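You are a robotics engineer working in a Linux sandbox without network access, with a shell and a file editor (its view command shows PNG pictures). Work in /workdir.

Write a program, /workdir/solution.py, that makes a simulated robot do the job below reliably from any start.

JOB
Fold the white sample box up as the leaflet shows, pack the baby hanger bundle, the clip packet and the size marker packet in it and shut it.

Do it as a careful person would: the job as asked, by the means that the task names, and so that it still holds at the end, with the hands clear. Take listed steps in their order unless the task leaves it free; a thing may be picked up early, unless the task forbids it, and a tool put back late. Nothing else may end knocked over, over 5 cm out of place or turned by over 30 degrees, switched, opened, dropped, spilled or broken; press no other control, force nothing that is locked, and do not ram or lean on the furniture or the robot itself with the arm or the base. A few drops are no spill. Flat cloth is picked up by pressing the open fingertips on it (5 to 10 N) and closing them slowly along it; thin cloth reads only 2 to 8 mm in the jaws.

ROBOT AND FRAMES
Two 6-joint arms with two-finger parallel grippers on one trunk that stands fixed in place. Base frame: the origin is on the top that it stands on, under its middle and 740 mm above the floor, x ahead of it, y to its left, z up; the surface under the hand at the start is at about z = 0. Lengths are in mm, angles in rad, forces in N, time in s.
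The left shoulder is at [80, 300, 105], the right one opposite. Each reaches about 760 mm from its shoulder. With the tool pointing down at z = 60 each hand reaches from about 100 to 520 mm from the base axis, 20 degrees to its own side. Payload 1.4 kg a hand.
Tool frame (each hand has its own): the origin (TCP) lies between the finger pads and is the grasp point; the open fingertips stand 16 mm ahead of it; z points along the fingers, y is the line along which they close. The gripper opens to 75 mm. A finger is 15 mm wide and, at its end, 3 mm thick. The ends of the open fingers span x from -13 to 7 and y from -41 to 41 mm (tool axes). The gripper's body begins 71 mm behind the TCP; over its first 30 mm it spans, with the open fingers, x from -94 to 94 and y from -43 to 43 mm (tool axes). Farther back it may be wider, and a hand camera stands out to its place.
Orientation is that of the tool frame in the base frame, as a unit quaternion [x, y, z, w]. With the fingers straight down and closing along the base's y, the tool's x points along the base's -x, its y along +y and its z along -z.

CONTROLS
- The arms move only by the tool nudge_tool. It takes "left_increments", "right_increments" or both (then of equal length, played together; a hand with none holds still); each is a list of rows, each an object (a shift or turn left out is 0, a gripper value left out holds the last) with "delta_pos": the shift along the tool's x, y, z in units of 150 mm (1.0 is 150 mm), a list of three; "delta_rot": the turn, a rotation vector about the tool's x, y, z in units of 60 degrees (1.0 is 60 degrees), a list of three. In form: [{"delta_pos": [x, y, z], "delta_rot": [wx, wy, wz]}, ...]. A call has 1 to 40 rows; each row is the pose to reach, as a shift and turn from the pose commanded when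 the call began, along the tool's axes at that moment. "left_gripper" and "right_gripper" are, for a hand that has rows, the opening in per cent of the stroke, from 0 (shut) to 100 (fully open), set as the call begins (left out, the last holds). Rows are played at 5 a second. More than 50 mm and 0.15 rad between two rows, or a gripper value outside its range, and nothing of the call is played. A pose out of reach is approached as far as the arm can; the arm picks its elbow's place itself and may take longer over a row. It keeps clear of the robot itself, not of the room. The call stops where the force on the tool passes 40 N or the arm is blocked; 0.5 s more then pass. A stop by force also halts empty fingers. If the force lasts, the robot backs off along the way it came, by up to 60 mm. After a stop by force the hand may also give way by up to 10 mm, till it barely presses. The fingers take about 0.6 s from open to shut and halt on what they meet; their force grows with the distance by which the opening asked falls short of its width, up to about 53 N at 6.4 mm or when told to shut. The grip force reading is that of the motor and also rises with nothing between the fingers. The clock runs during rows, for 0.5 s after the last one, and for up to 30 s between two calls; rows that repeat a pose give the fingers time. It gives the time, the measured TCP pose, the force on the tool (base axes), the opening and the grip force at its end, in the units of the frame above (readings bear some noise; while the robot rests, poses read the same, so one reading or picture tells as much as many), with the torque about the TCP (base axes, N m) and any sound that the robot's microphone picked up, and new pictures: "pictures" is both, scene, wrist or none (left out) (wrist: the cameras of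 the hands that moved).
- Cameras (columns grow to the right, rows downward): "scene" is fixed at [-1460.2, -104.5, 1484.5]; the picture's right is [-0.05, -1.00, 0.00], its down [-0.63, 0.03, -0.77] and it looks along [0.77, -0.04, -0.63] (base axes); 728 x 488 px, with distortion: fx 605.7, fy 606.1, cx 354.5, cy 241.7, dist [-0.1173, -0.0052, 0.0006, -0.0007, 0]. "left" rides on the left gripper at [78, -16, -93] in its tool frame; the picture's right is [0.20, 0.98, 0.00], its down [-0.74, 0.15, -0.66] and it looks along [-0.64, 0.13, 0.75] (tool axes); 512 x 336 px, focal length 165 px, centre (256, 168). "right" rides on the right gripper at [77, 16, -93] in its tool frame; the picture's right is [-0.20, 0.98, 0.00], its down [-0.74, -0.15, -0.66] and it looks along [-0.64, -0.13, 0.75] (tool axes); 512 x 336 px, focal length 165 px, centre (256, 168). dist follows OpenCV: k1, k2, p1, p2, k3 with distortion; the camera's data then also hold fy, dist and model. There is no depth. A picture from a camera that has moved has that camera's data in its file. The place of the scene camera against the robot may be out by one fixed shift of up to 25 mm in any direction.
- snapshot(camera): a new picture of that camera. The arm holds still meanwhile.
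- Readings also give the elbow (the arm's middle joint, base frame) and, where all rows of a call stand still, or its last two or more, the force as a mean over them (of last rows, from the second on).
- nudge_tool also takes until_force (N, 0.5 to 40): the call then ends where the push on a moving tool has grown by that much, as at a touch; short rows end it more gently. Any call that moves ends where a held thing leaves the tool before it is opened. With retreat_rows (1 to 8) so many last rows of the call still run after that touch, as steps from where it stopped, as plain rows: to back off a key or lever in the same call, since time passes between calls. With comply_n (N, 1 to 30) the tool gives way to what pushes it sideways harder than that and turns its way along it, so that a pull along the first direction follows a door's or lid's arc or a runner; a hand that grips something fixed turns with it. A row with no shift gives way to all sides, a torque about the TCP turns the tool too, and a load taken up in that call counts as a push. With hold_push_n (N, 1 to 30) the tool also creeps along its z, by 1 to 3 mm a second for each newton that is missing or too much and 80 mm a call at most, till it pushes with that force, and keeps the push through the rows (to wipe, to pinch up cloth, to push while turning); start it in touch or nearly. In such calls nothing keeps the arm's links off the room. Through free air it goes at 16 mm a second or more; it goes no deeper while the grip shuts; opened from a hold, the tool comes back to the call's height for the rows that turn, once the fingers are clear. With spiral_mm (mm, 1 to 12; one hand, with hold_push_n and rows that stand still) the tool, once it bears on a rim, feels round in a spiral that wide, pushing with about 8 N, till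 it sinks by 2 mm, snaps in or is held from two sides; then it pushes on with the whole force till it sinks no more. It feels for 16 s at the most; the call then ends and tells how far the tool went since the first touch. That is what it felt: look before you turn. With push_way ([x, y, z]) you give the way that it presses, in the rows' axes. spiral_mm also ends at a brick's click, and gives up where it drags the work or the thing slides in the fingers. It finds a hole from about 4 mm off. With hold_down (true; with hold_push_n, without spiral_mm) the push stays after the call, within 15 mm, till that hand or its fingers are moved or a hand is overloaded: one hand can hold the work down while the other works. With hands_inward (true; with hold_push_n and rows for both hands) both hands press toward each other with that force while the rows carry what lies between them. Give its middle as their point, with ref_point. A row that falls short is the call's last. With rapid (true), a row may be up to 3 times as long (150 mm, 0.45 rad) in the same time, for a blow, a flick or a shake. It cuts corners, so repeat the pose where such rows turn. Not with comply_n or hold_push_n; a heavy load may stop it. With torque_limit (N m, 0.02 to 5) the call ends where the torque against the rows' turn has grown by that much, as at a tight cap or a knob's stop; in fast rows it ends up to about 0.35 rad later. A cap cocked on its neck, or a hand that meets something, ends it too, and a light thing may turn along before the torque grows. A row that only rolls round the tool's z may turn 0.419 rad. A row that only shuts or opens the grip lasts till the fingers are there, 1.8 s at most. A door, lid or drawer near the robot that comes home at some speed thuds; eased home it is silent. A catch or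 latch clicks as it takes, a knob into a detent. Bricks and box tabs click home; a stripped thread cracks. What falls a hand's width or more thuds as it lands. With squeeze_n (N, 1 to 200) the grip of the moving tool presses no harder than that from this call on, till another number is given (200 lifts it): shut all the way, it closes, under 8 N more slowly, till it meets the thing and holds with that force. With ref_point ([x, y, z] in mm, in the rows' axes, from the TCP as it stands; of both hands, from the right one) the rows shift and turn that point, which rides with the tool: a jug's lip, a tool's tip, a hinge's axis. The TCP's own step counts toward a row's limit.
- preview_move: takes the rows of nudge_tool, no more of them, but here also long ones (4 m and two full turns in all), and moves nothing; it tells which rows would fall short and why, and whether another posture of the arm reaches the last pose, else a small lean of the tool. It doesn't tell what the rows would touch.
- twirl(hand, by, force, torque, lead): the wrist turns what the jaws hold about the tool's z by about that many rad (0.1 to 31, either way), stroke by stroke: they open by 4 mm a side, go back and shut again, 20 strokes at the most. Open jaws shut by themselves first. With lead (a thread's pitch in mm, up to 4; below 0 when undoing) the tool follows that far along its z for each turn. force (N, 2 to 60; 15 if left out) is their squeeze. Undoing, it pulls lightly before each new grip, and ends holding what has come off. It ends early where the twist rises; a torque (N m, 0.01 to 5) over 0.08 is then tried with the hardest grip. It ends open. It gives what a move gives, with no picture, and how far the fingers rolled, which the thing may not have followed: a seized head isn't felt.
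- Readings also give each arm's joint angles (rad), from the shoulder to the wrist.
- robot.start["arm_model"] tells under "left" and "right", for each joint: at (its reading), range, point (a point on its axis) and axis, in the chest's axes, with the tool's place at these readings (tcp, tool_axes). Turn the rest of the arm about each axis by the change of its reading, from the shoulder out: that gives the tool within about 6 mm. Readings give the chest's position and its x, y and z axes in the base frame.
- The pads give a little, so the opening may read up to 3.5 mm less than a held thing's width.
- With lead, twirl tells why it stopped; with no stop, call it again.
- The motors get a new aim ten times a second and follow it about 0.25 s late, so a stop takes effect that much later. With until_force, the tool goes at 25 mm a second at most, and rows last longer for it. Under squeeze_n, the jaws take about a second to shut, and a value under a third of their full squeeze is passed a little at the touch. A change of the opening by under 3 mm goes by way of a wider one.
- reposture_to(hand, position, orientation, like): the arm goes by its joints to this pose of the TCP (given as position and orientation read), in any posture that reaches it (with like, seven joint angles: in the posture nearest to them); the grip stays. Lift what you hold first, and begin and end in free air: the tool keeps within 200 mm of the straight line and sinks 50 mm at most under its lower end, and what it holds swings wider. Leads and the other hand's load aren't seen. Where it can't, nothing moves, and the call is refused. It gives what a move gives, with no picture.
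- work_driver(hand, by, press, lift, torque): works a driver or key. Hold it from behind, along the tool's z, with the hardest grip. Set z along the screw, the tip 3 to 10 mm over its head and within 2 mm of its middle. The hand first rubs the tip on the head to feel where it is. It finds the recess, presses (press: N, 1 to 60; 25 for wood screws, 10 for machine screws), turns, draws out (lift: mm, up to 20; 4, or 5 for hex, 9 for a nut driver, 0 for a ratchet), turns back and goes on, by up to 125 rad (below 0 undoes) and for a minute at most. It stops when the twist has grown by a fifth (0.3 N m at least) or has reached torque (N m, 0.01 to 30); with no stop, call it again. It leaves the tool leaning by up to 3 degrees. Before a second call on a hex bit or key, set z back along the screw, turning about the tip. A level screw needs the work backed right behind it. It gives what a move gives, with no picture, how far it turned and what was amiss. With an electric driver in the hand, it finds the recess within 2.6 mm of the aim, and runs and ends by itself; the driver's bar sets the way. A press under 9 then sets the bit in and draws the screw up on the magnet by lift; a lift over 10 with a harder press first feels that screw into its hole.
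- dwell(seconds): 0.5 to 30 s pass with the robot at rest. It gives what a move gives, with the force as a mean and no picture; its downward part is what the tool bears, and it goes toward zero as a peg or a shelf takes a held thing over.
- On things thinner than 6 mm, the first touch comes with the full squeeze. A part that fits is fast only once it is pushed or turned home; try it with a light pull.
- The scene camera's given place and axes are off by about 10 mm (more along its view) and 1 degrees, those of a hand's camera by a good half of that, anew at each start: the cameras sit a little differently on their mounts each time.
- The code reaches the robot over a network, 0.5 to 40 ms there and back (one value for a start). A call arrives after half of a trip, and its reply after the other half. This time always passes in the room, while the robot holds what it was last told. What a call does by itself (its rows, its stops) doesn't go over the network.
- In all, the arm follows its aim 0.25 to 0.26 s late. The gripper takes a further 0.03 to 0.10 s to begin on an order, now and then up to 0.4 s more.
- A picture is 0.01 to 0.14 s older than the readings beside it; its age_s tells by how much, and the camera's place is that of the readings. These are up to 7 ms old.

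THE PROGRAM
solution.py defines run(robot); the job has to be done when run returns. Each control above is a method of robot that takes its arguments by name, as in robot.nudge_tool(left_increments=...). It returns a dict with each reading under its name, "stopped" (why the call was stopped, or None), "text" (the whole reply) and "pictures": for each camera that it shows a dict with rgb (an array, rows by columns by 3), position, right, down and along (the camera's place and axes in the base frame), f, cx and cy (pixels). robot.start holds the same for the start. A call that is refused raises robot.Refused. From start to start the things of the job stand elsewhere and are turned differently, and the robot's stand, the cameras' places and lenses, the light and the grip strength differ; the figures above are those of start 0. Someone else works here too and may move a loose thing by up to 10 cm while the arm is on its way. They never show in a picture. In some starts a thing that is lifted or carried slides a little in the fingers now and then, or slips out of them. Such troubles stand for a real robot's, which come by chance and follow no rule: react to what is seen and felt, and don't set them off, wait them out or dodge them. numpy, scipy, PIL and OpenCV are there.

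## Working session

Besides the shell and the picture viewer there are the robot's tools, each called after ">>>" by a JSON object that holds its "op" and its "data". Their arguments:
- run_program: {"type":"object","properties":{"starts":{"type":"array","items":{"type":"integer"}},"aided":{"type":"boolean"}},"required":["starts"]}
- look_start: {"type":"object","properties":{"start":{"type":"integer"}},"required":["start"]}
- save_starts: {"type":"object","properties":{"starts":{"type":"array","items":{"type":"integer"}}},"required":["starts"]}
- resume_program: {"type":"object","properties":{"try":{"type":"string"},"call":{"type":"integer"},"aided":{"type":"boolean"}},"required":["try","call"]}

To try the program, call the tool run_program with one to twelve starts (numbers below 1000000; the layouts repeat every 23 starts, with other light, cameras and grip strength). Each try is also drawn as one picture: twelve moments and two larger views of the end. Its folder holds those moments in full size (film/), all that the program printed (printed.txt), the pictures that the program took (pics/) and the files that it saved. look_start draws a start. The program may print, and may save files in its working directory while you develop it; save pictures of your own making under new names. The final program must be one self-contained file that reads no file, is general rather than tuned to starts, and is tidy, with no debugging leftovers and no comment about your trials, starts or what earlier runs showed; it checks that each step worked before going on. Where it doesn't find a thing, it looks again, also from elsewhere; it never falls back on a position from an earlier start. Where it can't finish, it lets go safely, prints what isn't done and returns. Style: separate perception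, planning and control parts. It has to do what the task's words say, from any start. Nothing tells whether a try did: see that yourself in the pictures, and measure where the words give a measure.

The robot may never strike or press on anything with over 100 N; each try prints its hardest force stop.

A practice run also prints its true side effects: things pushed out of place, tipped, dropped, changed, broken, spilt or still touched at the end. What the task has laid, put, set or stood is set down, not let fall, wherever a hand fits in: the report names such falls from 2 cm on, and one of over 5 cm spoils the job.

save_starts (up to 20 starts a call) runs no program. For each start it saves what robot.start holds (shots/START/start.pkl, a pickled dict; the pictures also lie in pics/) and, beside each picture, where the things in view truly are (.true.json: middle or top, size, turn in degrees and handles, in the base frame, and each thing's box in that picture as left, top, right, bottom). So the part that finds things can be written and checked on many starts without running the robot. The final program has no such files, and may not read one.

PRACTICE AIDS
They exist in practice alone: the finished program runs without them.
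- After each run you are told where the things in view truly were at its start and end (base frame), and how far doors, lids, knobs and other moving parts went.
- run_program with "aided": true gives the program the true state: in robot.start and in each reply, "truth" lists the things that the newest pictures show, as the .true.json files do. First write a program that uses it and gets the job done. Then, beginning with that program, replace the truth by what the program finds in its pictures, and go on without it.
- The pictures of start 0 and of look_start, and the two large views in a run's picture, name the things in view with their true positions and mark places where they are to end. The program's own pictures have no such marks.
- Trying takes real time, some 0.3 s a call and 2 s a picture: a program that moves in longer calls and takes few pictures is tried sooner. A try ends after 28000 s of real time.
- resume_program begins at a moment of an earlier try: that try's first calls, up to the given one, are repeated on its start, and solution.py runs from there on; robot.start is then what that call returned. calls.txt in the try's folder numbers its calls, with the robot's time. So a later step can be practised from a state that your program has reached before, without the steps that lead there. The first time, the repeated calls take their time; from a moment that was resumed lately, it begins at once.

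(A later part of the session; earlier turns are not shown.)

```bash
cd /workdir && cat src/d_control.py src/e_looking.py
```

```text
# ======================================================================================
# Control
# ======================================================================================

FRICTION_BAND = np.radians([0.35, 0.9, 0.95, 0.85, 0.75, 0.75])
MOST_TRIM = np.radians(1.5)
ROW_SHIFT, ROW_TURN, ROW_GIVE, ROWS_A_SECOND, ROWS_A_CALL = 45.0, 8.0, 20.0, 5, 40
WRIST_LAG = 0.085
FULL_SQUEEZE = 200


class Stopped(Failure):
    """The robot ended a move at a jolt, or because something slid out from between the fingers."""


class Rig:
    """The link to the robot: it sends rows, and keeps the readings of both arms."""

    def __init__(self, robot, world):
        self.robot, self.world, self.clicks = robot, world, 0
        self.arms = {hand: Arm(self, hand) for hand in HANDS}
        self.wait(0.5)
        self.restart()

    def take(self, reply):
        for hand, arm in self.arms.items():
            arm.update(reply)
            self.world.bodies[hand] = standing_spheres(hand, arm.joints, arm.opening)
        self.clicks += sum(line.count('click') for line in reply['text'].splitlines() if 'heard' in line)
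        return reply

    def restart(self):
        for arm in self.arms.values():
            arm.restart()

    def wait(self, seconds):
        self.take(self.robot.dwell(seconds=seconds))

    def view(self, camera):
        """A picture, taken once the soft arm has come to rest."""
        self.wait(0.5)
        picture = self.robot.snapshot(camera=camera)['pictures'][camera]
        if camera not in HANDS:
            return View(picture, self.world.screens())
        arm = self.arms[camera]
        return View(picture, self.world.screens(camera), camera, arm.read, arm.opening)

    def nudge(self, rows, **options):
        """Play commanded poses, a list for each hand that moves."""
        for hand, poses in rows.items():
            steps = inverse(self.arms[hand].command) @ np.array(poses)
            turns = np.degrees(rotation_vector(steps[:, :3, :3])) / 60
            options[f'{hand}_increments'] = [{'delta_pos': (step[:3, 3] / 150).tolist(), 'delta_rot': turned.tolist()}
                                             for step, turned in zip(steps, turns)]
        try:
            reply = self.take(self.robot.nudge_tool(**options))
        except self.robot.Refused as refusal:
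            raise Failure(f'a move was refused: {refusal}')
        for hand, poses in rows.items():
            self.arms[hand].command = poses[-1]
        if reply['stopped']:
            self.restart()
        return reply

    def send(self, rows, **options):
        """Play any number of rows. A stop, or a row that falls short by much, is a Failure."""
        count = max(map(len, rows.values()))
        rows = {hand: poses + poses[-1:] * (count - len(poses)) for hand, poses in rows.items()}
        for first in range(0, count, ROWS_A_CALL):
            reply = self.nudge({hand: poses[first:first + ROWS_A_CALL] for hand, poses in rows.items()}, **options)
            if reply['stopped']:
                raise Stopped(f'a move was {reply["stopped"]}')
            for distance, angle in re.findall(r'short by ([\d.]+) mm and ([\d.]+) rad', reply['text']):
                if float(distance) > 3 or float(angle) > 0.07:
                    self.recover_commands(rows)
                    raise Failure('a move fell short')

    def recover_commands(self, hands):
        """After a row that fell short the commanded pose is unknown; any stop makes it the measured one."""
        for way in (-1, 1, -1, 1):
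            if self.nudge({hand: [self.arms[hand].command @ shift(z=12 * way)] for hand in hands}, until_force=0.5)['stopped']:
                break
        self.restart()


class Arm:
    """One arm, commanded in true poses: the errors of its readings, its friction and its give are made up for."""

    def __init__(self, rig, hand):
        self.rig, self.hand, self.trim = rig, hand, np.zeros(6)
        self.read = self.opening = self.force = self.moment = None
        self.goal = self.lead = self.give = self.command = None

    def update(self, reply):
        hand = self.hand
        rotation = Rotation.from_quat(reply[f'{hand}_orientation']).as_matrix()
        self.read = joints_for(hand, pose(rotation, reply[f'{hand}_position']))
        self.opening = reply[f'{hand}_grip_width']
        self.force, self.moment = np.array(reply[f'{hand}_ft_force']), np.array(reply[f'{hand}_moment'])

    def restart(self):
        """Take it that the arm is commanded to where it stands."""
        self.goal, self.lead, self.give = self.joints, np.zeros(6), np.zeros(6)
        self.command = tool_pose(self.hand, self.read)

    @property
    def errors(self):
        return self.rig.world.errors[self.hand]

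    @property
    def joints(self):
        return self.read + joint_errors(self.hand, self.read, self.errors)

    @property
    def tool(self):
        return base_error(self.hand, self.errors) @ tool_pose(self.hand, self.joints)

    @property
    def aim(self):
        return base_error(self.hand, self.errors) @ tool_pose(self.hand, self.goal)

    @property
    def pushing(self):
        return self.give.any()

    def postures(self, poses):
        postures = joints_for(self.hand, inverse(base_error(self.hand, self.errors)) @ np.asarray(poses))
        if np.isnan(postures).any():
            raise Failure(f'the {self.hand} hand cannot reach where it is needed')
        return postures

    def line(self, poses, speed=120.0, spin=35.0):
        """Joint angles, one set a row, along straight lines through the poses; the sluggish wrist is sent ahead."""
        rows, last = [], self.aim
        for target in np.reshape(poses, (-1, 4, 4)):
            distance, angle = gap(last, target)
            count = max(1, int(np.ceil(ROWS_A_SECOND * max(distance / speed, angle / spin) - 1e-6)))
            rows += [between(last, target, (k + 1) / count) for k in range(count)]
            last = target
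        path = self.postures(rows)
        path[:-1, 3:] += WRIST_LAG * ROWS_A_SECOND * np.diff(path[:, 3:], axis=0)
        return path

    def commands(self, path, push=None):
        """Commanded poses for a joint path. Push, a force and the point of the tool that exerts it, changes by steps."""
        rows, path = [], list(path)
        while path:
            q = path.pop(0)
            wanted = np.zeros(6) if push is None else joint_give(self.hand, q, *push)
            change = gap(*tool_pose(self.hand, q + np.array([self.give, wanted])))[0]
            self.give = wanted if change <= ROW_GIVE else self.give + (wanted - self.give) * ROW_GIVE / change
            if change > ROW_GIVE and not path:
                path = [q]
            self.goal, self.lead = q, np.clip(self.lead + 3 * (q - self.goal), -FRICTION_BAND, FRICTION_BAND)
            reading = q - joint_errors(self.hand, q, self.errors) + self.trim + self.lead + self.give
            target = tool_pose(self.hand, np.clip(reading, JOINT_LOW + 0.015, JOINT_HIGH - 0.015))
            last = rows[-1] if rows else self.command
            distance, angle = gap(last, target)
            count = int(max(distance / ROW_SHIFT, angle / ROW_TURN)) + 1
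            rows += [between(last, target, (i + 1) / count) for i in range(count)]
        return rows

    def play(self, path, opening=None, squeeze=FULL_SQUEEZE, push=None, hold=0):
        """Run along a joint path and stand for hold more rows; the jaws move as it begins."""
        rows, options = self.commands(path, push), {}
        if opening is not None:
            options = {f'{self.hand}_gripper': float(np.clip(100 * opening / STROKE, 0, 100)), 'squeeze_n': squeeze}
        self.rig.send({self.hand: rows + rows[-1:] * hold}, **options)

    def move(self, poses, speed=120.0, spin=35.0, **options):
        self.play(self.line(poses, speed, spin), **options)

    def stay(self, **options):
        self.play([self.goal], **options)

    def travel(self, goal, opening=None, load=()):
        """Go through free air to a pose or a posture, and note for the next moves how far off the arm comes to rest."""
        goal = self.postures(goal) if goal.ndim == 2 else goal
        widest = max(self.opening, opening or 0)
        self.play(free_path(self.rig.world, self.hand, self.goal, goal, widest, load), opening, hold=1)
        self.trim = np.clip(self.trim + 0.7 * (self.goal - self.joints), -MOST_TRIM, MOST_TRIM)

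    def land(self, target, way):
        """Set the fingertips down gently. They stay where they first touch, so a miss along a way is made good in the air."""
        offset = np.zeros(3)
        for attempt in range(3):
            if attempt:
                self.move([shift(z=12) @ self.aim, shift(*offset + 9 * Z) @ target], speed=60)
            self.move([shift(*offset + height * Z) @ target for height in (5, -3)], speed=40)
            miss = (apply(self.tool, FINGERTIP) - apply(target, FINGERTIP)) @ way
            if abs(miss) < 2.2:
                break
            offset -= 0.8 * miss * way

    def lacking(self, target, point, ways):
        """The added force, along some ways, that should bring a point of the tool to where a pose has it."""
        ways, miss = np.array(ways), apply(target, point) - apply(self.tool, point)
        return ways.T @ np.linalg.solve(ways @ compliance(self.hand, self.joints, point) @ ways.T, ways @ miss)

    def follow(self, target, force, limit, point=FINGERTIP, ways=(X, Y, Z), **options):
        """Move to a pose against a load. Gives the force that would have made the point of the tool arrive."""
        self.move(target, push=(force, point), **options)
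        force = force + self.lacking(target, point, ways)
        return force * min(1.0, limit / max(np.linalg.norm(force), 1e-6))


# ======================================================================================
# Looking: from where, and what follows from it
# ======================================================================================

PAN_BEARINGS = {'right': (-75, -35, 5, 45), 'left': (-70, -30, 10)}
PAN_RANGE = {'right': (-100, 70), 'left': (-70, 100)}
CALIBRATION_VIEWS = {'right': (10, (130, 330)), 'left': (6, (200, 520))}


class Eyes:
    """Takes pictures from chosen places and keeps the world up to date."""

    def __init__(self, rig):
        self.rig, self.world, self.arms = rig, rig.world, rig.arms
        self.surveyed = []

    def pan(self, hand, spread=0):
        """Views all round from near the arm's base, starting with the nearest."""
        arm, views = self.arms[hand], []
        bearings = np.clip(np.array(PAN_BEARINGS[hand]) + spread, *PAN_RANGE[hand])
        for bearing in bearings[::1 if np.degrees(arm.joints[0]) < bearings.mean() else -1]:
            arm.travel(pan_posture(hand, bearing), STROKE)
            views.append(self.rig.view(hand))
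        return views

    def survey(self):
        """Find the blank and the leaflet, and learn from the blank's outline how far each arm's readings are off."""
        world, views = self.world, []
        for spread in (0, -18, 12):
            views += self.pan('right', spread)
            fit = find_blank(views, world.errors, work_place(480, -80, 0))
            if fit.agreement() > 0.5:
                break
        else:
            raise Failure('the flat box is not to be seen')
        world.box, world.errors = fit.box, fit.errors
        self.surveyed = views + self.pan('left') + [self.rig.view('scene')]
        world.leaflet = find_leaflet(self.surveyed, world.errors, world.box, work_place(470, 285, -43), 140)
        for hand in ('right', 'left'):
            self.calibrate(hand)
            self.arms[hand].travel(rest_posture(hand))
        world.leaflet = find_leaflet(self.surveyed, world.errors, world.box, world.leaflet, 0)

    def calibrate(self, hand):
        """Look at the flat box from the postures that tell most about a hand's errors; the right hand places the box."""
        world, arm, (count, distances) = self.world, self.arms[hand], CALIBRATION_VIEWS[hand]
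        views = [view for view in self.surveyed if view.hand == hand]

        def unknowns():
            return Unknowns(world.box, world.errors, (), 30.0 if hand == 'right' else 0.3, views)

        def fitted(reaches):
            fit = Fit(unknowns(), views, world.leaflet, reaches)
            world.box, world.errors = fit.box, fit.errors
            return fit

        postures = view_postures(world, views[0], apply(world.box.place, (0, 60, 0)), arm.joints, distances, 90)
        gains = view_gains(world, views[0], unknowns(), postures)
        measures, taken = tip_measures(views[0], postures, world.box), []
        for _ in range(2):
            information, chosen = fitted((18, 10, 4)).information, []
            for _ in range(count // 2):
                chosen.append(best_view(information, gains, measures, view_costs(postures, arm.joints, taken, 0.03)))
                information = information + gains[chosen[-1]]
                taken.append(postures[chosen[-1]])
            while chosen:
                arm.travel(postures[chosen.pop(travel_cost(postures[chosen], arm.joints).argmin())], STROKE)
                views.append(self.rig.view(hand))
                self.surveyed.append(views[-1])
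        if fitted((12, 6, 3, 2, 2)).agreement() < 0.5:
            raise Failure(f'the pictures of the {hand} hand do not agree on where the box is')

    def read(self, views, spans):
        """Fit the box to some views; where they do not show it as expected, search round that place."""
        world = self.world
        sights = [card_sight(view, world.errors, placed_shape(world.leaflet, LEAFLET)) for view in views]
        fit = read_box(sights, world.errors, world.box, world.leaflet, spans)
        for box in (world.box, world.box.folded(dict.fromkeys(spans, 0.0)))[:1 + bool(spans)]:
            if fit.agreement() < 0.62:
                place = search_place(sights, box.shape(), box.place, *((130, 35, 14) if len(views) < 4 else (240, 60, 18)), 3)[0]
                fit = max(fit, read_box(sights, world.errors, world.box.moved(place), world.leaflet, spans), key=Fit.agreement)
        return fit

    def camera(self, hand):
        """A view of a hand's camera with the jaws open, from which others can be imagined."""
        return next(view for view in self.surveyed if view.hand == hand)

    def look(self, spans=None, hand='right'):
        """Measure the box's place and the creases in spans, from as many places as that takes."""
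        world, arm, camera, spans = self.world, self.arms[hand], self.camera(hand), spans or {}
        wanted = {'x': 1.0, 'y': 1.0, 'yaw': 0.4} | dict.fromkeys(spans, 2.5)
        views, taken = [self.rig.view(hand)], [arm.joints]
        for more in range(3, -1, -1):
            fit = self.read(views, spans)
            sure = all(fit.doubt[name] < most for name, most in wanted.items())
            agreed = fit.agreement() > 0.6 and all(fit.agreement(name) > 0.42 for name in spans)
            surprise = max([abs(fit.box.angles[name] - world.box.angles[name]) for name in spans], default=-1)
            if not more or (sure and agreed and len(views) > (surprise >= 0) + (surprise > 20)):
                break
            box = fit.box if fit.agreement() > 0.4 else world.box
            unknowns = Unknowns(box, world.errors, fit.creases)
            focus = np.mean([box.crease(name)[:3, 3] for name in spans] + [box.place[:3, 3]], 0)
            postures = view_postures(world, camera, focus, arm.joints, (140, 300), 24 + more)
            measures = np.diag([1 / wanted.get(name, 1e3) for name in unknowns.names])
            information = fit.information if agreed else unknowns.prior
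            taken.append(postures[best_view(information, view_gains(world, camera, unknowns, postures), measures,
                                            view_costs(postures, arm.joints, taken, 0.5))])
            arm.travel(taken[-1], STROKE)
            views.append(self.rig.view(hand))
        if fit.agreement() < 0.4:
            raise Failure('the box is not to be seen')
        world.box = fit.box

    def glance(self, hand):
        """Make sure, just before touching the box, that it still lies where it was seen."""
        world = self.world
        fit = Fit(Unknowns(world.box, world.errors, loose_creases(world.box), 6.0), [self.rig.view(hand)], world.leaflet, (14, 8, 4, 2))
        distance, angle = gap(fit.box.place, world.box.place)
        if fit.weights.sum() > 40 and (fit.agreement() < 0.35 or distance > 7 or angle > 3):
            raise Failure('the box is not where it was')

    def spot(self, name, views, hidden_by=()):
        """Note where some views show a thing. Tells whether any does."""
        sights = [item_sight(view, self.world.errors, name, hidden_by) for view in views]
        spots = [(size * (1 if sight.view.hand else 0.3), index, place)
                 for index, sight in enumerate(sights) for size, place in item_spots(sight, name)]
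        for _, index, guess in sorted(spots, key=lambda spot: -spot[0])[:4]:
            place = find_item(sights[index], name, guess, 30)
            if place is not None:
                self.world.items[name] = place
                return True
        return False

    def search(self, name):
        """Look all round for a thing."""
        self.world.items.pop(name, None)
        for spread in (0, 20, -20):
            for hand in HANDS:
                if self.spot(name, self.pan(hand, spread)):
                    return
            if self.spot(name, [self.rig.view('scene')]):
                return
        raise Failure(f'the {name} is not to be seen')

    def check(self, hand, name):
        """Measure a thing's place from just above where it was seen."""
        world, view = self.world, self.rig.view(hand)
        sight = item_sight(view, world.errors, name, placed_shape(world.box.place, world.box.shape()[1:]))
        place = find_item(sight, name, world.items[name], 25)
        if place is not None:
            world.items[name] = place
        elif not self.spot(name, [view]):
            self.search(name)

    def inspect(self, hand, name):
        """Measure a thing's place from as near and as steep as a hand's camera gets."""
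        arm = self.arms[hand]
        arm.travel(steep_view(self.world, self.camera(hand), self.world.items[name][:3, 3], arm.joints), STROKE)
        self.check(hand, name)
```

```bash
cd /workdir && cat src/f_skills.py
```

```text
# ======================================================================================
# Control: what the hands do to the box and the things
# ======================================================================================

TOUCH = 4.0
FIRST_STROKE, LAST_STROKE = 25.0, 58.0


class Hands:
    """Single actions. Each ends with the hand clear of the box, and notes what it expects to have done."""

    def __init__(self, rig, eyes):
        self.rig, self.eyes, self.world = rig, eyes, rig.world
        self.left, self.right = rig.arms['left'], rig.arms['right']

    def choose(self, choice, alone=False):
        cost, option = choice.best(self.world, alone=alone)
        if cost >= 1000:
            raise Failure(f'the {choice.hand} hand cannot reach where it is needed')
        return option

    def approach(self, tool, opening):
        self.right.travel(tool, opening)
        self.eyes.glance('right')

    def expect(self, angles):
        self.world.box = self.world.box.folded(angles)

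    def pinch(self):
        """Shut the right hand on card."""
        self.right.stay(opening=0, hold=3)
        if not 0.8 < self.right.opening < 8:
            raise Failure('the jaws did not shut on the card')

    def back_off(self, arm):
        """Let go of whatever a hand holds or presses on, and draw it back."""
        if arm.pushing:
            arm.stay()
        if arm.tool[2, 3] < 110:
            arm.stay(opening=min(STROKE, arm.opening + 22), hold=2)
            ways = [shift(z=up) @ arm.aim @ shift(z=-back) for up, back in ((25, 45), (0, 50), (0, 30), (0, 10))]
            arm.move(next((way for way in ways if joint_margin(joints_for(arm.hand, way)) > 2), arm.aim), speed=70)

    def let_go(self):
        """After a trouble: draw the hands back as far as they will go. A fingertip on the flat lid may stay."""
        for arm in (self.right, self.left):
            if arm is self.right or arm.opening > 2 or arm.tool[2, 3] > 30:
                with contextlib.suppress(Failure):
                    self.back_off(arm)

    def lift_off(self, arm):
        if arm.pushing:
            arm.stay()
        if arm.tool[2, 3] < 40:
            arm.move(shift(z=35) @ arm.aim)

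    def rest(self, arm):
        if travel_cost(rest_posture(arm.hand), arm.goal) > 0.05:
            self.lift_off(arm)
            arm.travel(rest_posture(arm.hand), STROKE)

    def pin(self):
        """The left hand presses on the flat lid and stays there."""
        arm, box = self.left, self.world.box
        if not arm.pushing:
            spot, pitch = self.choose(pin_choice(box), alone=True)
            tool = reaching('left', apply(box.place, (*spot, CARD)), pitch)
            if gap(tool, arm.tool)[0] > 20:
                self.lift_off(arm)
                arm.travel(shift(z=30) @ tool, 0)
                arm.move(shift(z=-8) @ tool, speed=35)
            arm.move(tool, push=(-PIN_FORCE * Z, FINGERTIP), hold=1)

    def persist(self, action, *arguments, **options):
        """Go on with a move of the right hand that is stopped only because card snaps or slides along its fingers."""
        pinned = self.left.pushing
        for _ in range(3):
            try:
                return action(*arguments, **options)
            except Stopped:
                if pinned:
                    self.pin()
        return action(*arguments, **options)

    def level(self, style, crease, tilt, opening):
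        """Tilt the pressing hand till both fingertips bear, or the outer one would miss a flat edge. Gives the tilt."""
        arm, last = self.right, 0.0
        for _ in range(6):
            arm.move(style.stroking(crease, tilt, opening), push=style.pressing(PRESS, opening), hold=1)
            force, moment = crease[:3, :3].T @ arm.force, 1000 * crease[:3, :3].T @ arm.moment
            balance = (moment[0] - FINGERTIP[2] * force[1]) / max(force[2], 5.0) / (opening / 2 + 1.5)
            if -0.7 < balance < 0.55 or last * balance < 0:
                break
            tilt, last = tilt + 0.7 * np.sign(balance), balance
        return tilt

    def roll_up(self, style, crease, length, now, top):
        """One fingertip presses by a crease, the other takes the panel's edge, and the hand rolls inward.
        Tells whether the edge stayed on the finger. On flat card the jaws close no further than is needed for that,
        or they would drag the box along."""
        arm, span, flat = self.right, length * cosd(now), now < 15
        opening, tilt = min(STROKE, span + 12 + min(now, 8)), -2.7 * flat
        asked = span - (10 if top <= FIRST_STROKE else 18) if flat else 0.0
        push, held = style.pressing(PRESS, span), False
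        arm.stay(opening=opening)
        arm.land(style.stroking(crease, tilt, opening), crease[:3, 1])
        with contextlib.suppress(Stopped):
            if flat:
                tilt = self.level(style, crease, tilt, opening)
            else:
                arm.stay(push=push)
            self.persist(arm.move, style.stroking(crease, tilt, span + (2 if flat else -8)), opening=asked, squeeze=17,
                         push=push, hold=5)
            if flat and arm.opening > asked + 1.5:
                tilt = FIRST_STROKE
                arm.move([style.stroking(crease, angle, span + 2) for angle in (2, 8, tilt)], spin=25, push=push)
            held = arm.opening > asked + 1.2
            while held and tilt < (top if arm.opening > 12 else 38):
                tilt = min(top if arm.opening > 12 else 38, tilt + 20)
                arm.move(style.stroking(crease, tilt, arm.opening + 2, -1), spin=25, push=push)
                held = arm.opening > asked + 1.2
            if held:
                self.rig.wait(2)
            if held and arm.opening < 12:
                tilt = -3
                arm.move(style.stroking(crease, tilt, 3), spin=25, push=(-TOUCH * Z, FINGERTIP))
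            arm.stay(push=style.pressing(TOUCH, arm.opening))
        if not held:
            arm.move(style.tool(crease, -3, 10, tilt, arm.opening), speed=70, hold=1)
        arm.move(style.tool(crease, -3, 9, tilt, STROKE), opening=STROKE, speed=70, hold=1)
        above = 25 if top <= FIRST_STROKE else length + 20
        arm.move([style.tool(crease, -5, 25, 0.7 * tilt, STROKE), style.tool(crease, -3, above, 0, STROKE)])
        return held

    def stroke(self, name):
        """Lift a lying panel further. A short stroke first raises the edge of flat card, so that it can be taken well."""
        box, length = unrolled(self.world.box, name), PANELS[name].length
        style, crease, now = self.choose(stroke_choice(box, name)), box.crease(name), box.angles[name]
        self.approach(style.tool(crease, -3, 22 + length * sind(now), 0, STROKE), STROKE)
        raised = now >= 7 or any(self.roll_up(style, crease, length, 0, FIRST_STROKE) for _ in range(3))
        held = raised and self.roll_up(style, crease, length, max(now, 8), LAST_STROKE)
        self.world.box = box.folded({name: now + 6 if not held else 35 if now < 15 else max(now + 5, 58)})

    def take_panel(self, style, name, radius):
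        """Grip a raised panel with the fingers in line with it. Gives the angle at which it is then held."""
        box, length = self.world.box, PANELS[name].length
        now, crease = box.angles[name], box.crease(name)
        angle = max(now, min(now + 22, 72))
        self.approach(style.holding(crease, angle, length + 24), 34 + 2 * length * sind(angle - now) / 1.5)
        self.right.move(style.holding(crease, angle, radius), speed=60)
        self.pinch()
        return angle

    def leave_panel(self, style, name, angle):
        self.expect({name: angle})
        self.right.stay(opening=24, hold=1)
        self.right.move(style.holding(self.world.box.crease(name), angle, PANELS[name].length + 28))

    def bend_side(self, name):
        """Fold a raised side far over, so that it stands upright when it has sprung back."""
        arm, crease = self.right, self.world.box.crease(name)
        style = self.choose(side_choice(self.world.box, name))
        first = self.take_panel(style, name, SIDE_GRIP)
        over = SIDE_OVER + (6 if first > 76 else 0)
        arm.move([style.holding(crease, first + share * (over - first), SIDE_GRIP, 4 * share)
                  for share in np.linspace(0.2, 1, 5)], push=(-3 * Z, FINGERTIP), hold=1)
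        self.rig.wait(8)
        arm.move([style.holding(crease, angle, SIDE_GRIP) for angle in np.linspace(over, 86, 4)[1:]])
        self.leave_panel(style, name, 86)

    def bend_wing(self, name):
        arm, crease = self.right, self.world.box.crease(name)
        style = self.choose(wing_choice(self.world.box, name))
        first = self.take_panel(style, name, WING_GRIP)
        arm.move([style.holding(crease, angle, WING_GRIP) for angle in np.linspace(first, 90 + WING_TILT, 5)[1:]],
                 spin=25, push=(-3 * Z, FINGERTIP))
        arm.move(wing_pressed(style, crease), opening=WING_OPENING, speed=25, push=(-9 * Z, FINGERTIP), hold=3)
        self.rig.wait(6)
        arm.move([style.holding(crease, angle, WING_GRIP) for angle in (135, 115, 95)])
        self.leave_panel(style, name, 91)

    def bend_ear(self, name):
        arm, box = self.right, self.world.box
        way, now = self.choose(ear_choice(box, name)), box.angles[name]
        first, final = now + way.askew, way.end == EAR_OVER
        self.approach(way.tool(box, name, now, -14, way.askew), 40 + way.askew)
        arm.move(way.tool(box, name, now, 28, way.askew), speed=60)
        arm.move(way.tool(box, name, first), opening=0, hold=1)
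        self.pinch()
        arm.move([way.tool(box, name, angle) for angle in np.linspace(first, way.end + 2, 8)[1:]], hold=1)
        if final:
            self.rig.wait(9 if now > 68 else 5)
        rest = max(ear_rest(way.end), first)
        arm.move([way.tool(box, name, angle) for angle in np.linspace(way.end, rest, 4)[1:]])
        arm.stay(opening=20, hold=1)
        arm.move(way.tool(box, name, rest, -16))
        self.expect({name: rest})

    def break_front(self):
        """Bend the front wall's crease for the first time, as in a stroke."""
        arm, box = self.right, self.world.box
        style, crease, inward = self.choose(break_choice(box)), box.crease('front wall'), box.place[:3, 1]
        self.approach(style.tool(crease, behind_inner_wall(box), 72, 0, STROKE), STROKE)
        arm.move(style.tool(crease, behind_inner_wall(box), 20, 0, STROKE), speed=60)
        arm.move(style.tool(crease, 5, 10, 0, STROKE), speed=60, push=(1.5 * inward, FINGERTIP))
        arm.move(style.tool(crease, -7, 1.5, 0, STROKE), speed=40, push=(2 * inward - 2 * Z, FINGERTIP))
        push = style.pressing(PRESS + 1, 63)
        arm.stay(push=push)
        self.persist(arm.move, style.stroking(crease, 0, 63), opening=0, squeeze=16, push=push, hold=6)
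        with contextlib.suppress(Stopped):
            for tilt, hold in ((19, 0), (31, 0), (42, 12)):
                if arm.opening > 48:
                    arm.move(style.stroking(crease, tilt, arm.opening + 2), spin=25, push=push, hold=hold)
            if arm.opening > 48:
                arm.move(style.stroking(crease, 20, arm.opening + 2), push=style.pressing(8, 63))
            arm.stay(push=style.pressing(2, 63))
        arm.move(style.tool(crease, -3, 6, 18, STROKE), opening=STROKE, hold=2)
        arm.move([style.tool(crease, 8, 14, 10, STROKE), style.tool(crease, 22, 95, 5, STROKE)])
        self.expect({'front wall': 20})

    def raise_front(self):
        """Stand the front wall up against the ears by its inner wall."""
        arm, box = self.right, self.world.box
        style, steps, force = self.choose(front_choice(box)), front_raising(box), np.zeros(3)
        self.approach(holding_front(style, box, *steps[0], 66), 60)
        arm.move(holding_front(style, box, *steps[0]), speed=60)
        self.pinch()
        for step in steps[1:]:
            force = arm.follow(holding_front(style, box, *step), force, 6, speed=50, spin=25)
        arm.stay(push=(force, FINGERTIP))
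        self.rig.wait(6)
        arm.move([holding_front(style, box, 68, 126), holding_front(style, box, 48, 112)], speed=50)
        arm.stay(opening=24, hold=1)
        arm.move(holding_front(style, box, 48, 112, 72))
        self.expect({'front wall': 47, 'wall top': 8, 'inner wall': 56})

    def roll_inner_wall(self):
        """Push the inner wall over the ears, squeeze the double wall and press on it till the tabs click home."""
        arm, box = self.right, self.world.box
        style, crease, force = self.choose(roll_choice(box)), box.crease('front wall'), np.zeros(3)
        first, *tools = rolling_tools(style, box)
        self.approach(first, ROLL_OPENING)
        for tool in tools:
            force = self.persist(arm.follow, tool, force, 14, style.inner(ROLL_OPENING), speed=50, hold=1)
        for width, height, tilt in ((31, 48, -4), (26, 41, -3), (21, 35, -2), (16, 30, -1), (10, 27, 0)):
            force = self.persist(arm.follow, style.tool(crease, 1.5 - width, height, tilt, width), force, 16,
                                 style.inner(width), speed=25, opening=width if width > 10 else 0, hold=2)
        rolled = apply(arm.tool, FINGERTIP)[2] < 42 and arm.opening < 24
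        self.rig.clicks = 0
        if rolled:
            self.press_wall_top(style)
        arm.stay(opening=40, hold=2)
        arm.move(shift(z=65) @ arm.aim)
        latched = dict.fromkeys(FRONT + FRONT_EARS + SIDES, 89.5)
        self.expect(latched if self.rig.clicks else {'front wall': 55, 'wall top': 25, 'inner wall': 75})

    def press_wall_top(self, style):
        """With the double wall between the jaws, press on it till both tabs have clicked home and its creases have set."""
        arm, box = self.right, self.world.box
        for _ in range(5):
            arm.stay(opening=24, hold=1)
            arm.move([straddling(style, box, 24, 25, 0.2), straddling(style, box, 24, 27, 1)], speed=60)
            self.persist(arm.move, straddling(style, box, 10, 25, 1), opening=0, squeeze=10, hold=8)
            self.persist(arm.move, straddling(style, box, 10, 18, 1), hold=1)
            for push, hold in ((18, 3), (26, 3), (32, 18)):
                self.persist(arm.stay, push=(-push * Z, PALM), hold=hold)
            self.persist(arm.stay, opening=10.2, squeeze=10, push=(-32 * Z, PALM), hold=6)
            if self.rig.clicks >= 2:
                self.persist(arm.stay, push=(-32 * Z, PALM), hold=38)
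            self.persist(arm.move, shift(z=9) @ arm.aim, hold=1)
            if self.rig.clicks >= 2:
                break

    def slide(self, goal):
        """Slide the box by one of its sides toward a place, as far as one grip will take it."""
        arm, box = self.right, self.world.box
        self.rest(self.left)
        name, style, route = plan_carry(self.world, box, box_route(self.world, box, goal))
        self.approach(wall_tool(style, box, name, 84), 36 + max(0.0, 72 - box.angles[name]))
        arm.move(wall_tool(style, box, name), speed=60)
        self.pinch()
        arm.move([wall_tool(style, box.moved(place), name) for place in route], speed=70, spin=20, hold=1)
        self.world.box = box.moved(route[-1])
        arm.stay(opening=28, hold=1)
        arm.move(wall_tool(style, self.world.box, name, 86))

    def swing_lid(self, way, last):
        """The left fingertips push the lid over; they also press toward its hinge, so as not to slide off the tuck."""
        box, force = self.world.box, np.zeros(3)
        self.left.travel(way.start(box), 0)
        for swing in [*np.linspace(box.swing, last, int(abs(last - box.swing) / 12) + 2), last]:
            self.world.box = box.swung(swing)
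            outward, normal = self.world.box.panel('lid')[:3, 1:3].T
            force = normal * (force @ normal) - np.interp(swing, (50, 85), (0.5, 3)) * outward
            force = self.left.follow(way.tool(box, swing), force, 6, ways=(normal,), speed=90, hold=1)

    def raise_lid(self):
        """Fold the back wall up by the lid while the right hand presses on the floor, and let it spring back."""
        box = self.world.box
        spot, *slant = self.choose(floor_press_choice(box), alone=True)
        way, tool = self.choose(lid_choice(box, SWING_RAISED), alone=True), reaching('right', apply(box.place, (*spot, CARD)), *slant)
        self.approach(shift(z=80) @ tool, 0)
        self.right.move(shift(z=15) @ tool)
        self.right.move(shift(z=-5) @ tool, speed=35)
        self.right.move(tool, push=(-PRESS * Z, FINGERTIP))
        self.swing_lid(way, SWING_RAISED)
        self.rig.wait(6)
        self.left.move([way.tool(box, swing) for swing in np.linspace(SWING_RAISED, SWING_REST, 5)[1:]], speed=90)
        self.world.box = box.swung(SWING_REST)
        self.left.move(shift(*25 * box.place[:3, 1] - 20 * Z) @ way.start(self.world.box))
        self.right.stay()
        self.right.move(shift(z=80) @ tool)

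    def push_lid(self):
        """The left hand swings the lid over while the right one keeps the box from sliding, and stays on it."""
        box = self.world.box
        style, way = self.choose(stop_choice(box)), self.choose(lid_choice(box, SWING_OVER), alone=True)
        self.approach(stop_tool(style, box, 35), 0)
        self.right.move(stop_tool(style, box), speed=50)
        self.swing_lid(way, SWING_OVER - 6)
        self.right.move(stop_tool(style, box, 35), speed=50)
        self.world.box = box.swung(SWING_OVER)

    def straddle_hinge(self):
        """The right hand holds the lid while the left one changes over to the hinge, and stays there."""
        box, backward = self.world.box, self.world.box.place[:3, 1]
        slant, style = self.choose(takeover_choice(box)), self.choose(astride_choice(box), alone=True)
        self.right.travel(lid_touch(box, slant, 30), 0)
        self.right.move(lid_touch(box, slant, -3), speed=50, push=(-Z, FINGERTIP))
        if box_distance(apply(self.left.tool, FINGERTIP), box) < 25:
            self.left.move(shift(*45 * Z + 30 * backward) @ self.left.aim, speed=70)
        self.world.box = box = box.swung(SWING_BEND)
        self.right.move(lid_touch(box, slant), speed=50, push=(-1.5 * Z, FINGERTIP))
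        self.left.travel(shift(*20 * backward + 25 * Z) @ astride(style, box), ASTRIDE_OPENING)
        force, tip = np.zeros(3), style.inner(ASTRIDE_OPENING)
        for back, up in ((8, 10), (-3, 5), (-3, 0)):
            force = self.left.follow(shift(*back * backward + up * Z) @ astride(style, box), force, 5, tip, speed=40, hold=1)
        self.right.move(lid_touch(box, slant, 40), speed=30)
        self.hold_lid(style, box, force - 2 * Z)
        return style

    def hold_lid(self, style, box, force):
        """The left hand, astride the hinge, presses the lid down to where a box has it. Gives the force for that."""
        for _ in range(2):
            force = self.left.follow(astride(style, box), force, 14, style.inner(ASTRIDE_OPENING), (Z,), speed=30, hold=1)
        return force

    def tuck_in(self, holding):
        """The right hand pushes the tuck back till it hangs inside the front wall, and both hands lower the lid."""
        box, backward = self.world.box, self.world.box.place[:3, 1]
        style, push, press = self.choose(tuck_choice(box)), np.zeros(3), -3 * Z - 3 * backward
        stop = apply(self.left.tool, holding.outer(ASTRIDE_OPENING))
        self.right.travel(tuck_tool(style, box, 20), TUCK_OPENING)
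        for step in tucking(box):
            slid = (apply(self.left.tool, holding.outer(ASTRIDE_OPENING)) - stop) @ backward
            for _ in range(2):
                push = self.right.follow(shift(*slid * backward) @ tuck_tool(style, step), push, 12, style.outer(TUCK_OPENING),
                                         (backward, Z), speed=40, hold=1)
            if step.swing > SWING_BENT:
                press = self.hold_lid(holding, step, press)
        self.right.move(shift(*-45 * backward + 25 * Z) @ self.right.aim, speed=50)
        self.world.box = step.folded({'tuck': 97.0})

    def press_lid(self):
        """Press the lid home, and keep it there for a while, so that its crease sets."""
        arm, box = self.right, self.world.box
        style = self.choose(press_choice(box))
        arm.travel(lid_pressed(style, box, 25), LID_OPENING)
        arm.move(lid_pressed(style, box), speed=40, push=(-2 * Z, FINGERTIP))
        if box_distance(apply(self.left.tool, FINGERTIP), box) < 25:
            self.left.move(shift(*25 * box.place[:3, 1] + 50 * Z) @ self.left.aim, speed=60)
        self.world.box = box = box.folded({'tuck': 90.0}).swung(180)
        arm.move(lid_pressed(style, box), speed=25, push=(-5 * Z, FINGERTIP), hold=1)
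        arm.stay(push=(-14 * Z, FINGERTIP), hold=1)
        self.rig.wait(8)
        arm.stay()
        arm.move(shift(z=55) @ arm.aim, speed=40)

    def hover(self, arm, name, targets, dislikes):
        """Go above a thing and look at it, till the hand stands right for it. Gives the grip and the target."""
        world = self.world
        for _ in range(4):
            before = world.items[name]
            style, index = self.choose(transfer_choice(world, arm.hand, name, before, targets, dislikes))
            arm.travel(item_tool(style, name, before, HOVER), item_opening(name))
            self.eyes.check(arm.hand, name)
            if np.all(np.less(gap(before, world.items[name]), (14, 12))):
                return style, targets[index]
        raise Failure(f'the {name} does not stay where it is seen')

    def transfer(self, arm, name, targets, dislikes=None):
        """Pick a thing up and set it down at one of the targets."""
        world, item = self.world, ITEMS[name]
        style, target = self.hover(arm, name, targets, dislikes)
        start = world.items[name]
        arm.move([item_tool(style, name, start, 35), item_tool(style, name, start)], speed=70, hold=1)
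        arm.stay(opening=0, squeeze=25, hold=6)

        def check_hold():
            if not item.width / 2 - 1.5 < arm.opening < item.width + 12:
                raise Failure(f'the {name} is not in the hand')

        check_hold()
        arm.move(item_tool(style, name, start, HOVER), speed=90)
        check_hold()
        load = apply(inverse(item_tool(style, name, np.eye(4))), outline_points(item.shape, 40.0) * (1, 1, 0))
        arm.travel(item_tool(style, name, target, HOVER), load=load)
        check_hold()
        world.items[name] = target
        arm.move(item_tool(style, name, target), speed=60, hold=1)
        arm.stay(opening=arm.opening + 13, hold=2)
        arm.move(item_tool(style, name, target, HOVER), speed=90)
        arm.stay(opening=STROKE, hold=1)
        self.eyes.check(arm.hand, name)

    def drag(self, arm, name):
        """Draw a thing nearer that lies too far off to be gripped."""
        world = self.world
        self.eyes.inspect(arm.hand, name)
        (point, way), *slant = self.choose(drag_choice(world, arm.hand, name))
        arm.travel(reaching(arm.hand, point + 45 * Z, *slant), 0)
        arm.move(reaching(arm.hand, point, *slant), speed=50, push=(-3 * Z, FINGERTIP), hold=1)
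        arm.move([reaching(arm.hand, point + share * way, *slant) for share in (0.5, 1)], speed=50,
                 push=(1.5 * unit(way) - 6 * Z, FINGERTIP))
        arm.move(reaching(arm.hand, point + way + 55 * Z, *slant))
        world.items[name] = shift(*way) @ world.items[name]
        self.eyes.inspect(arm.hand, name)
```

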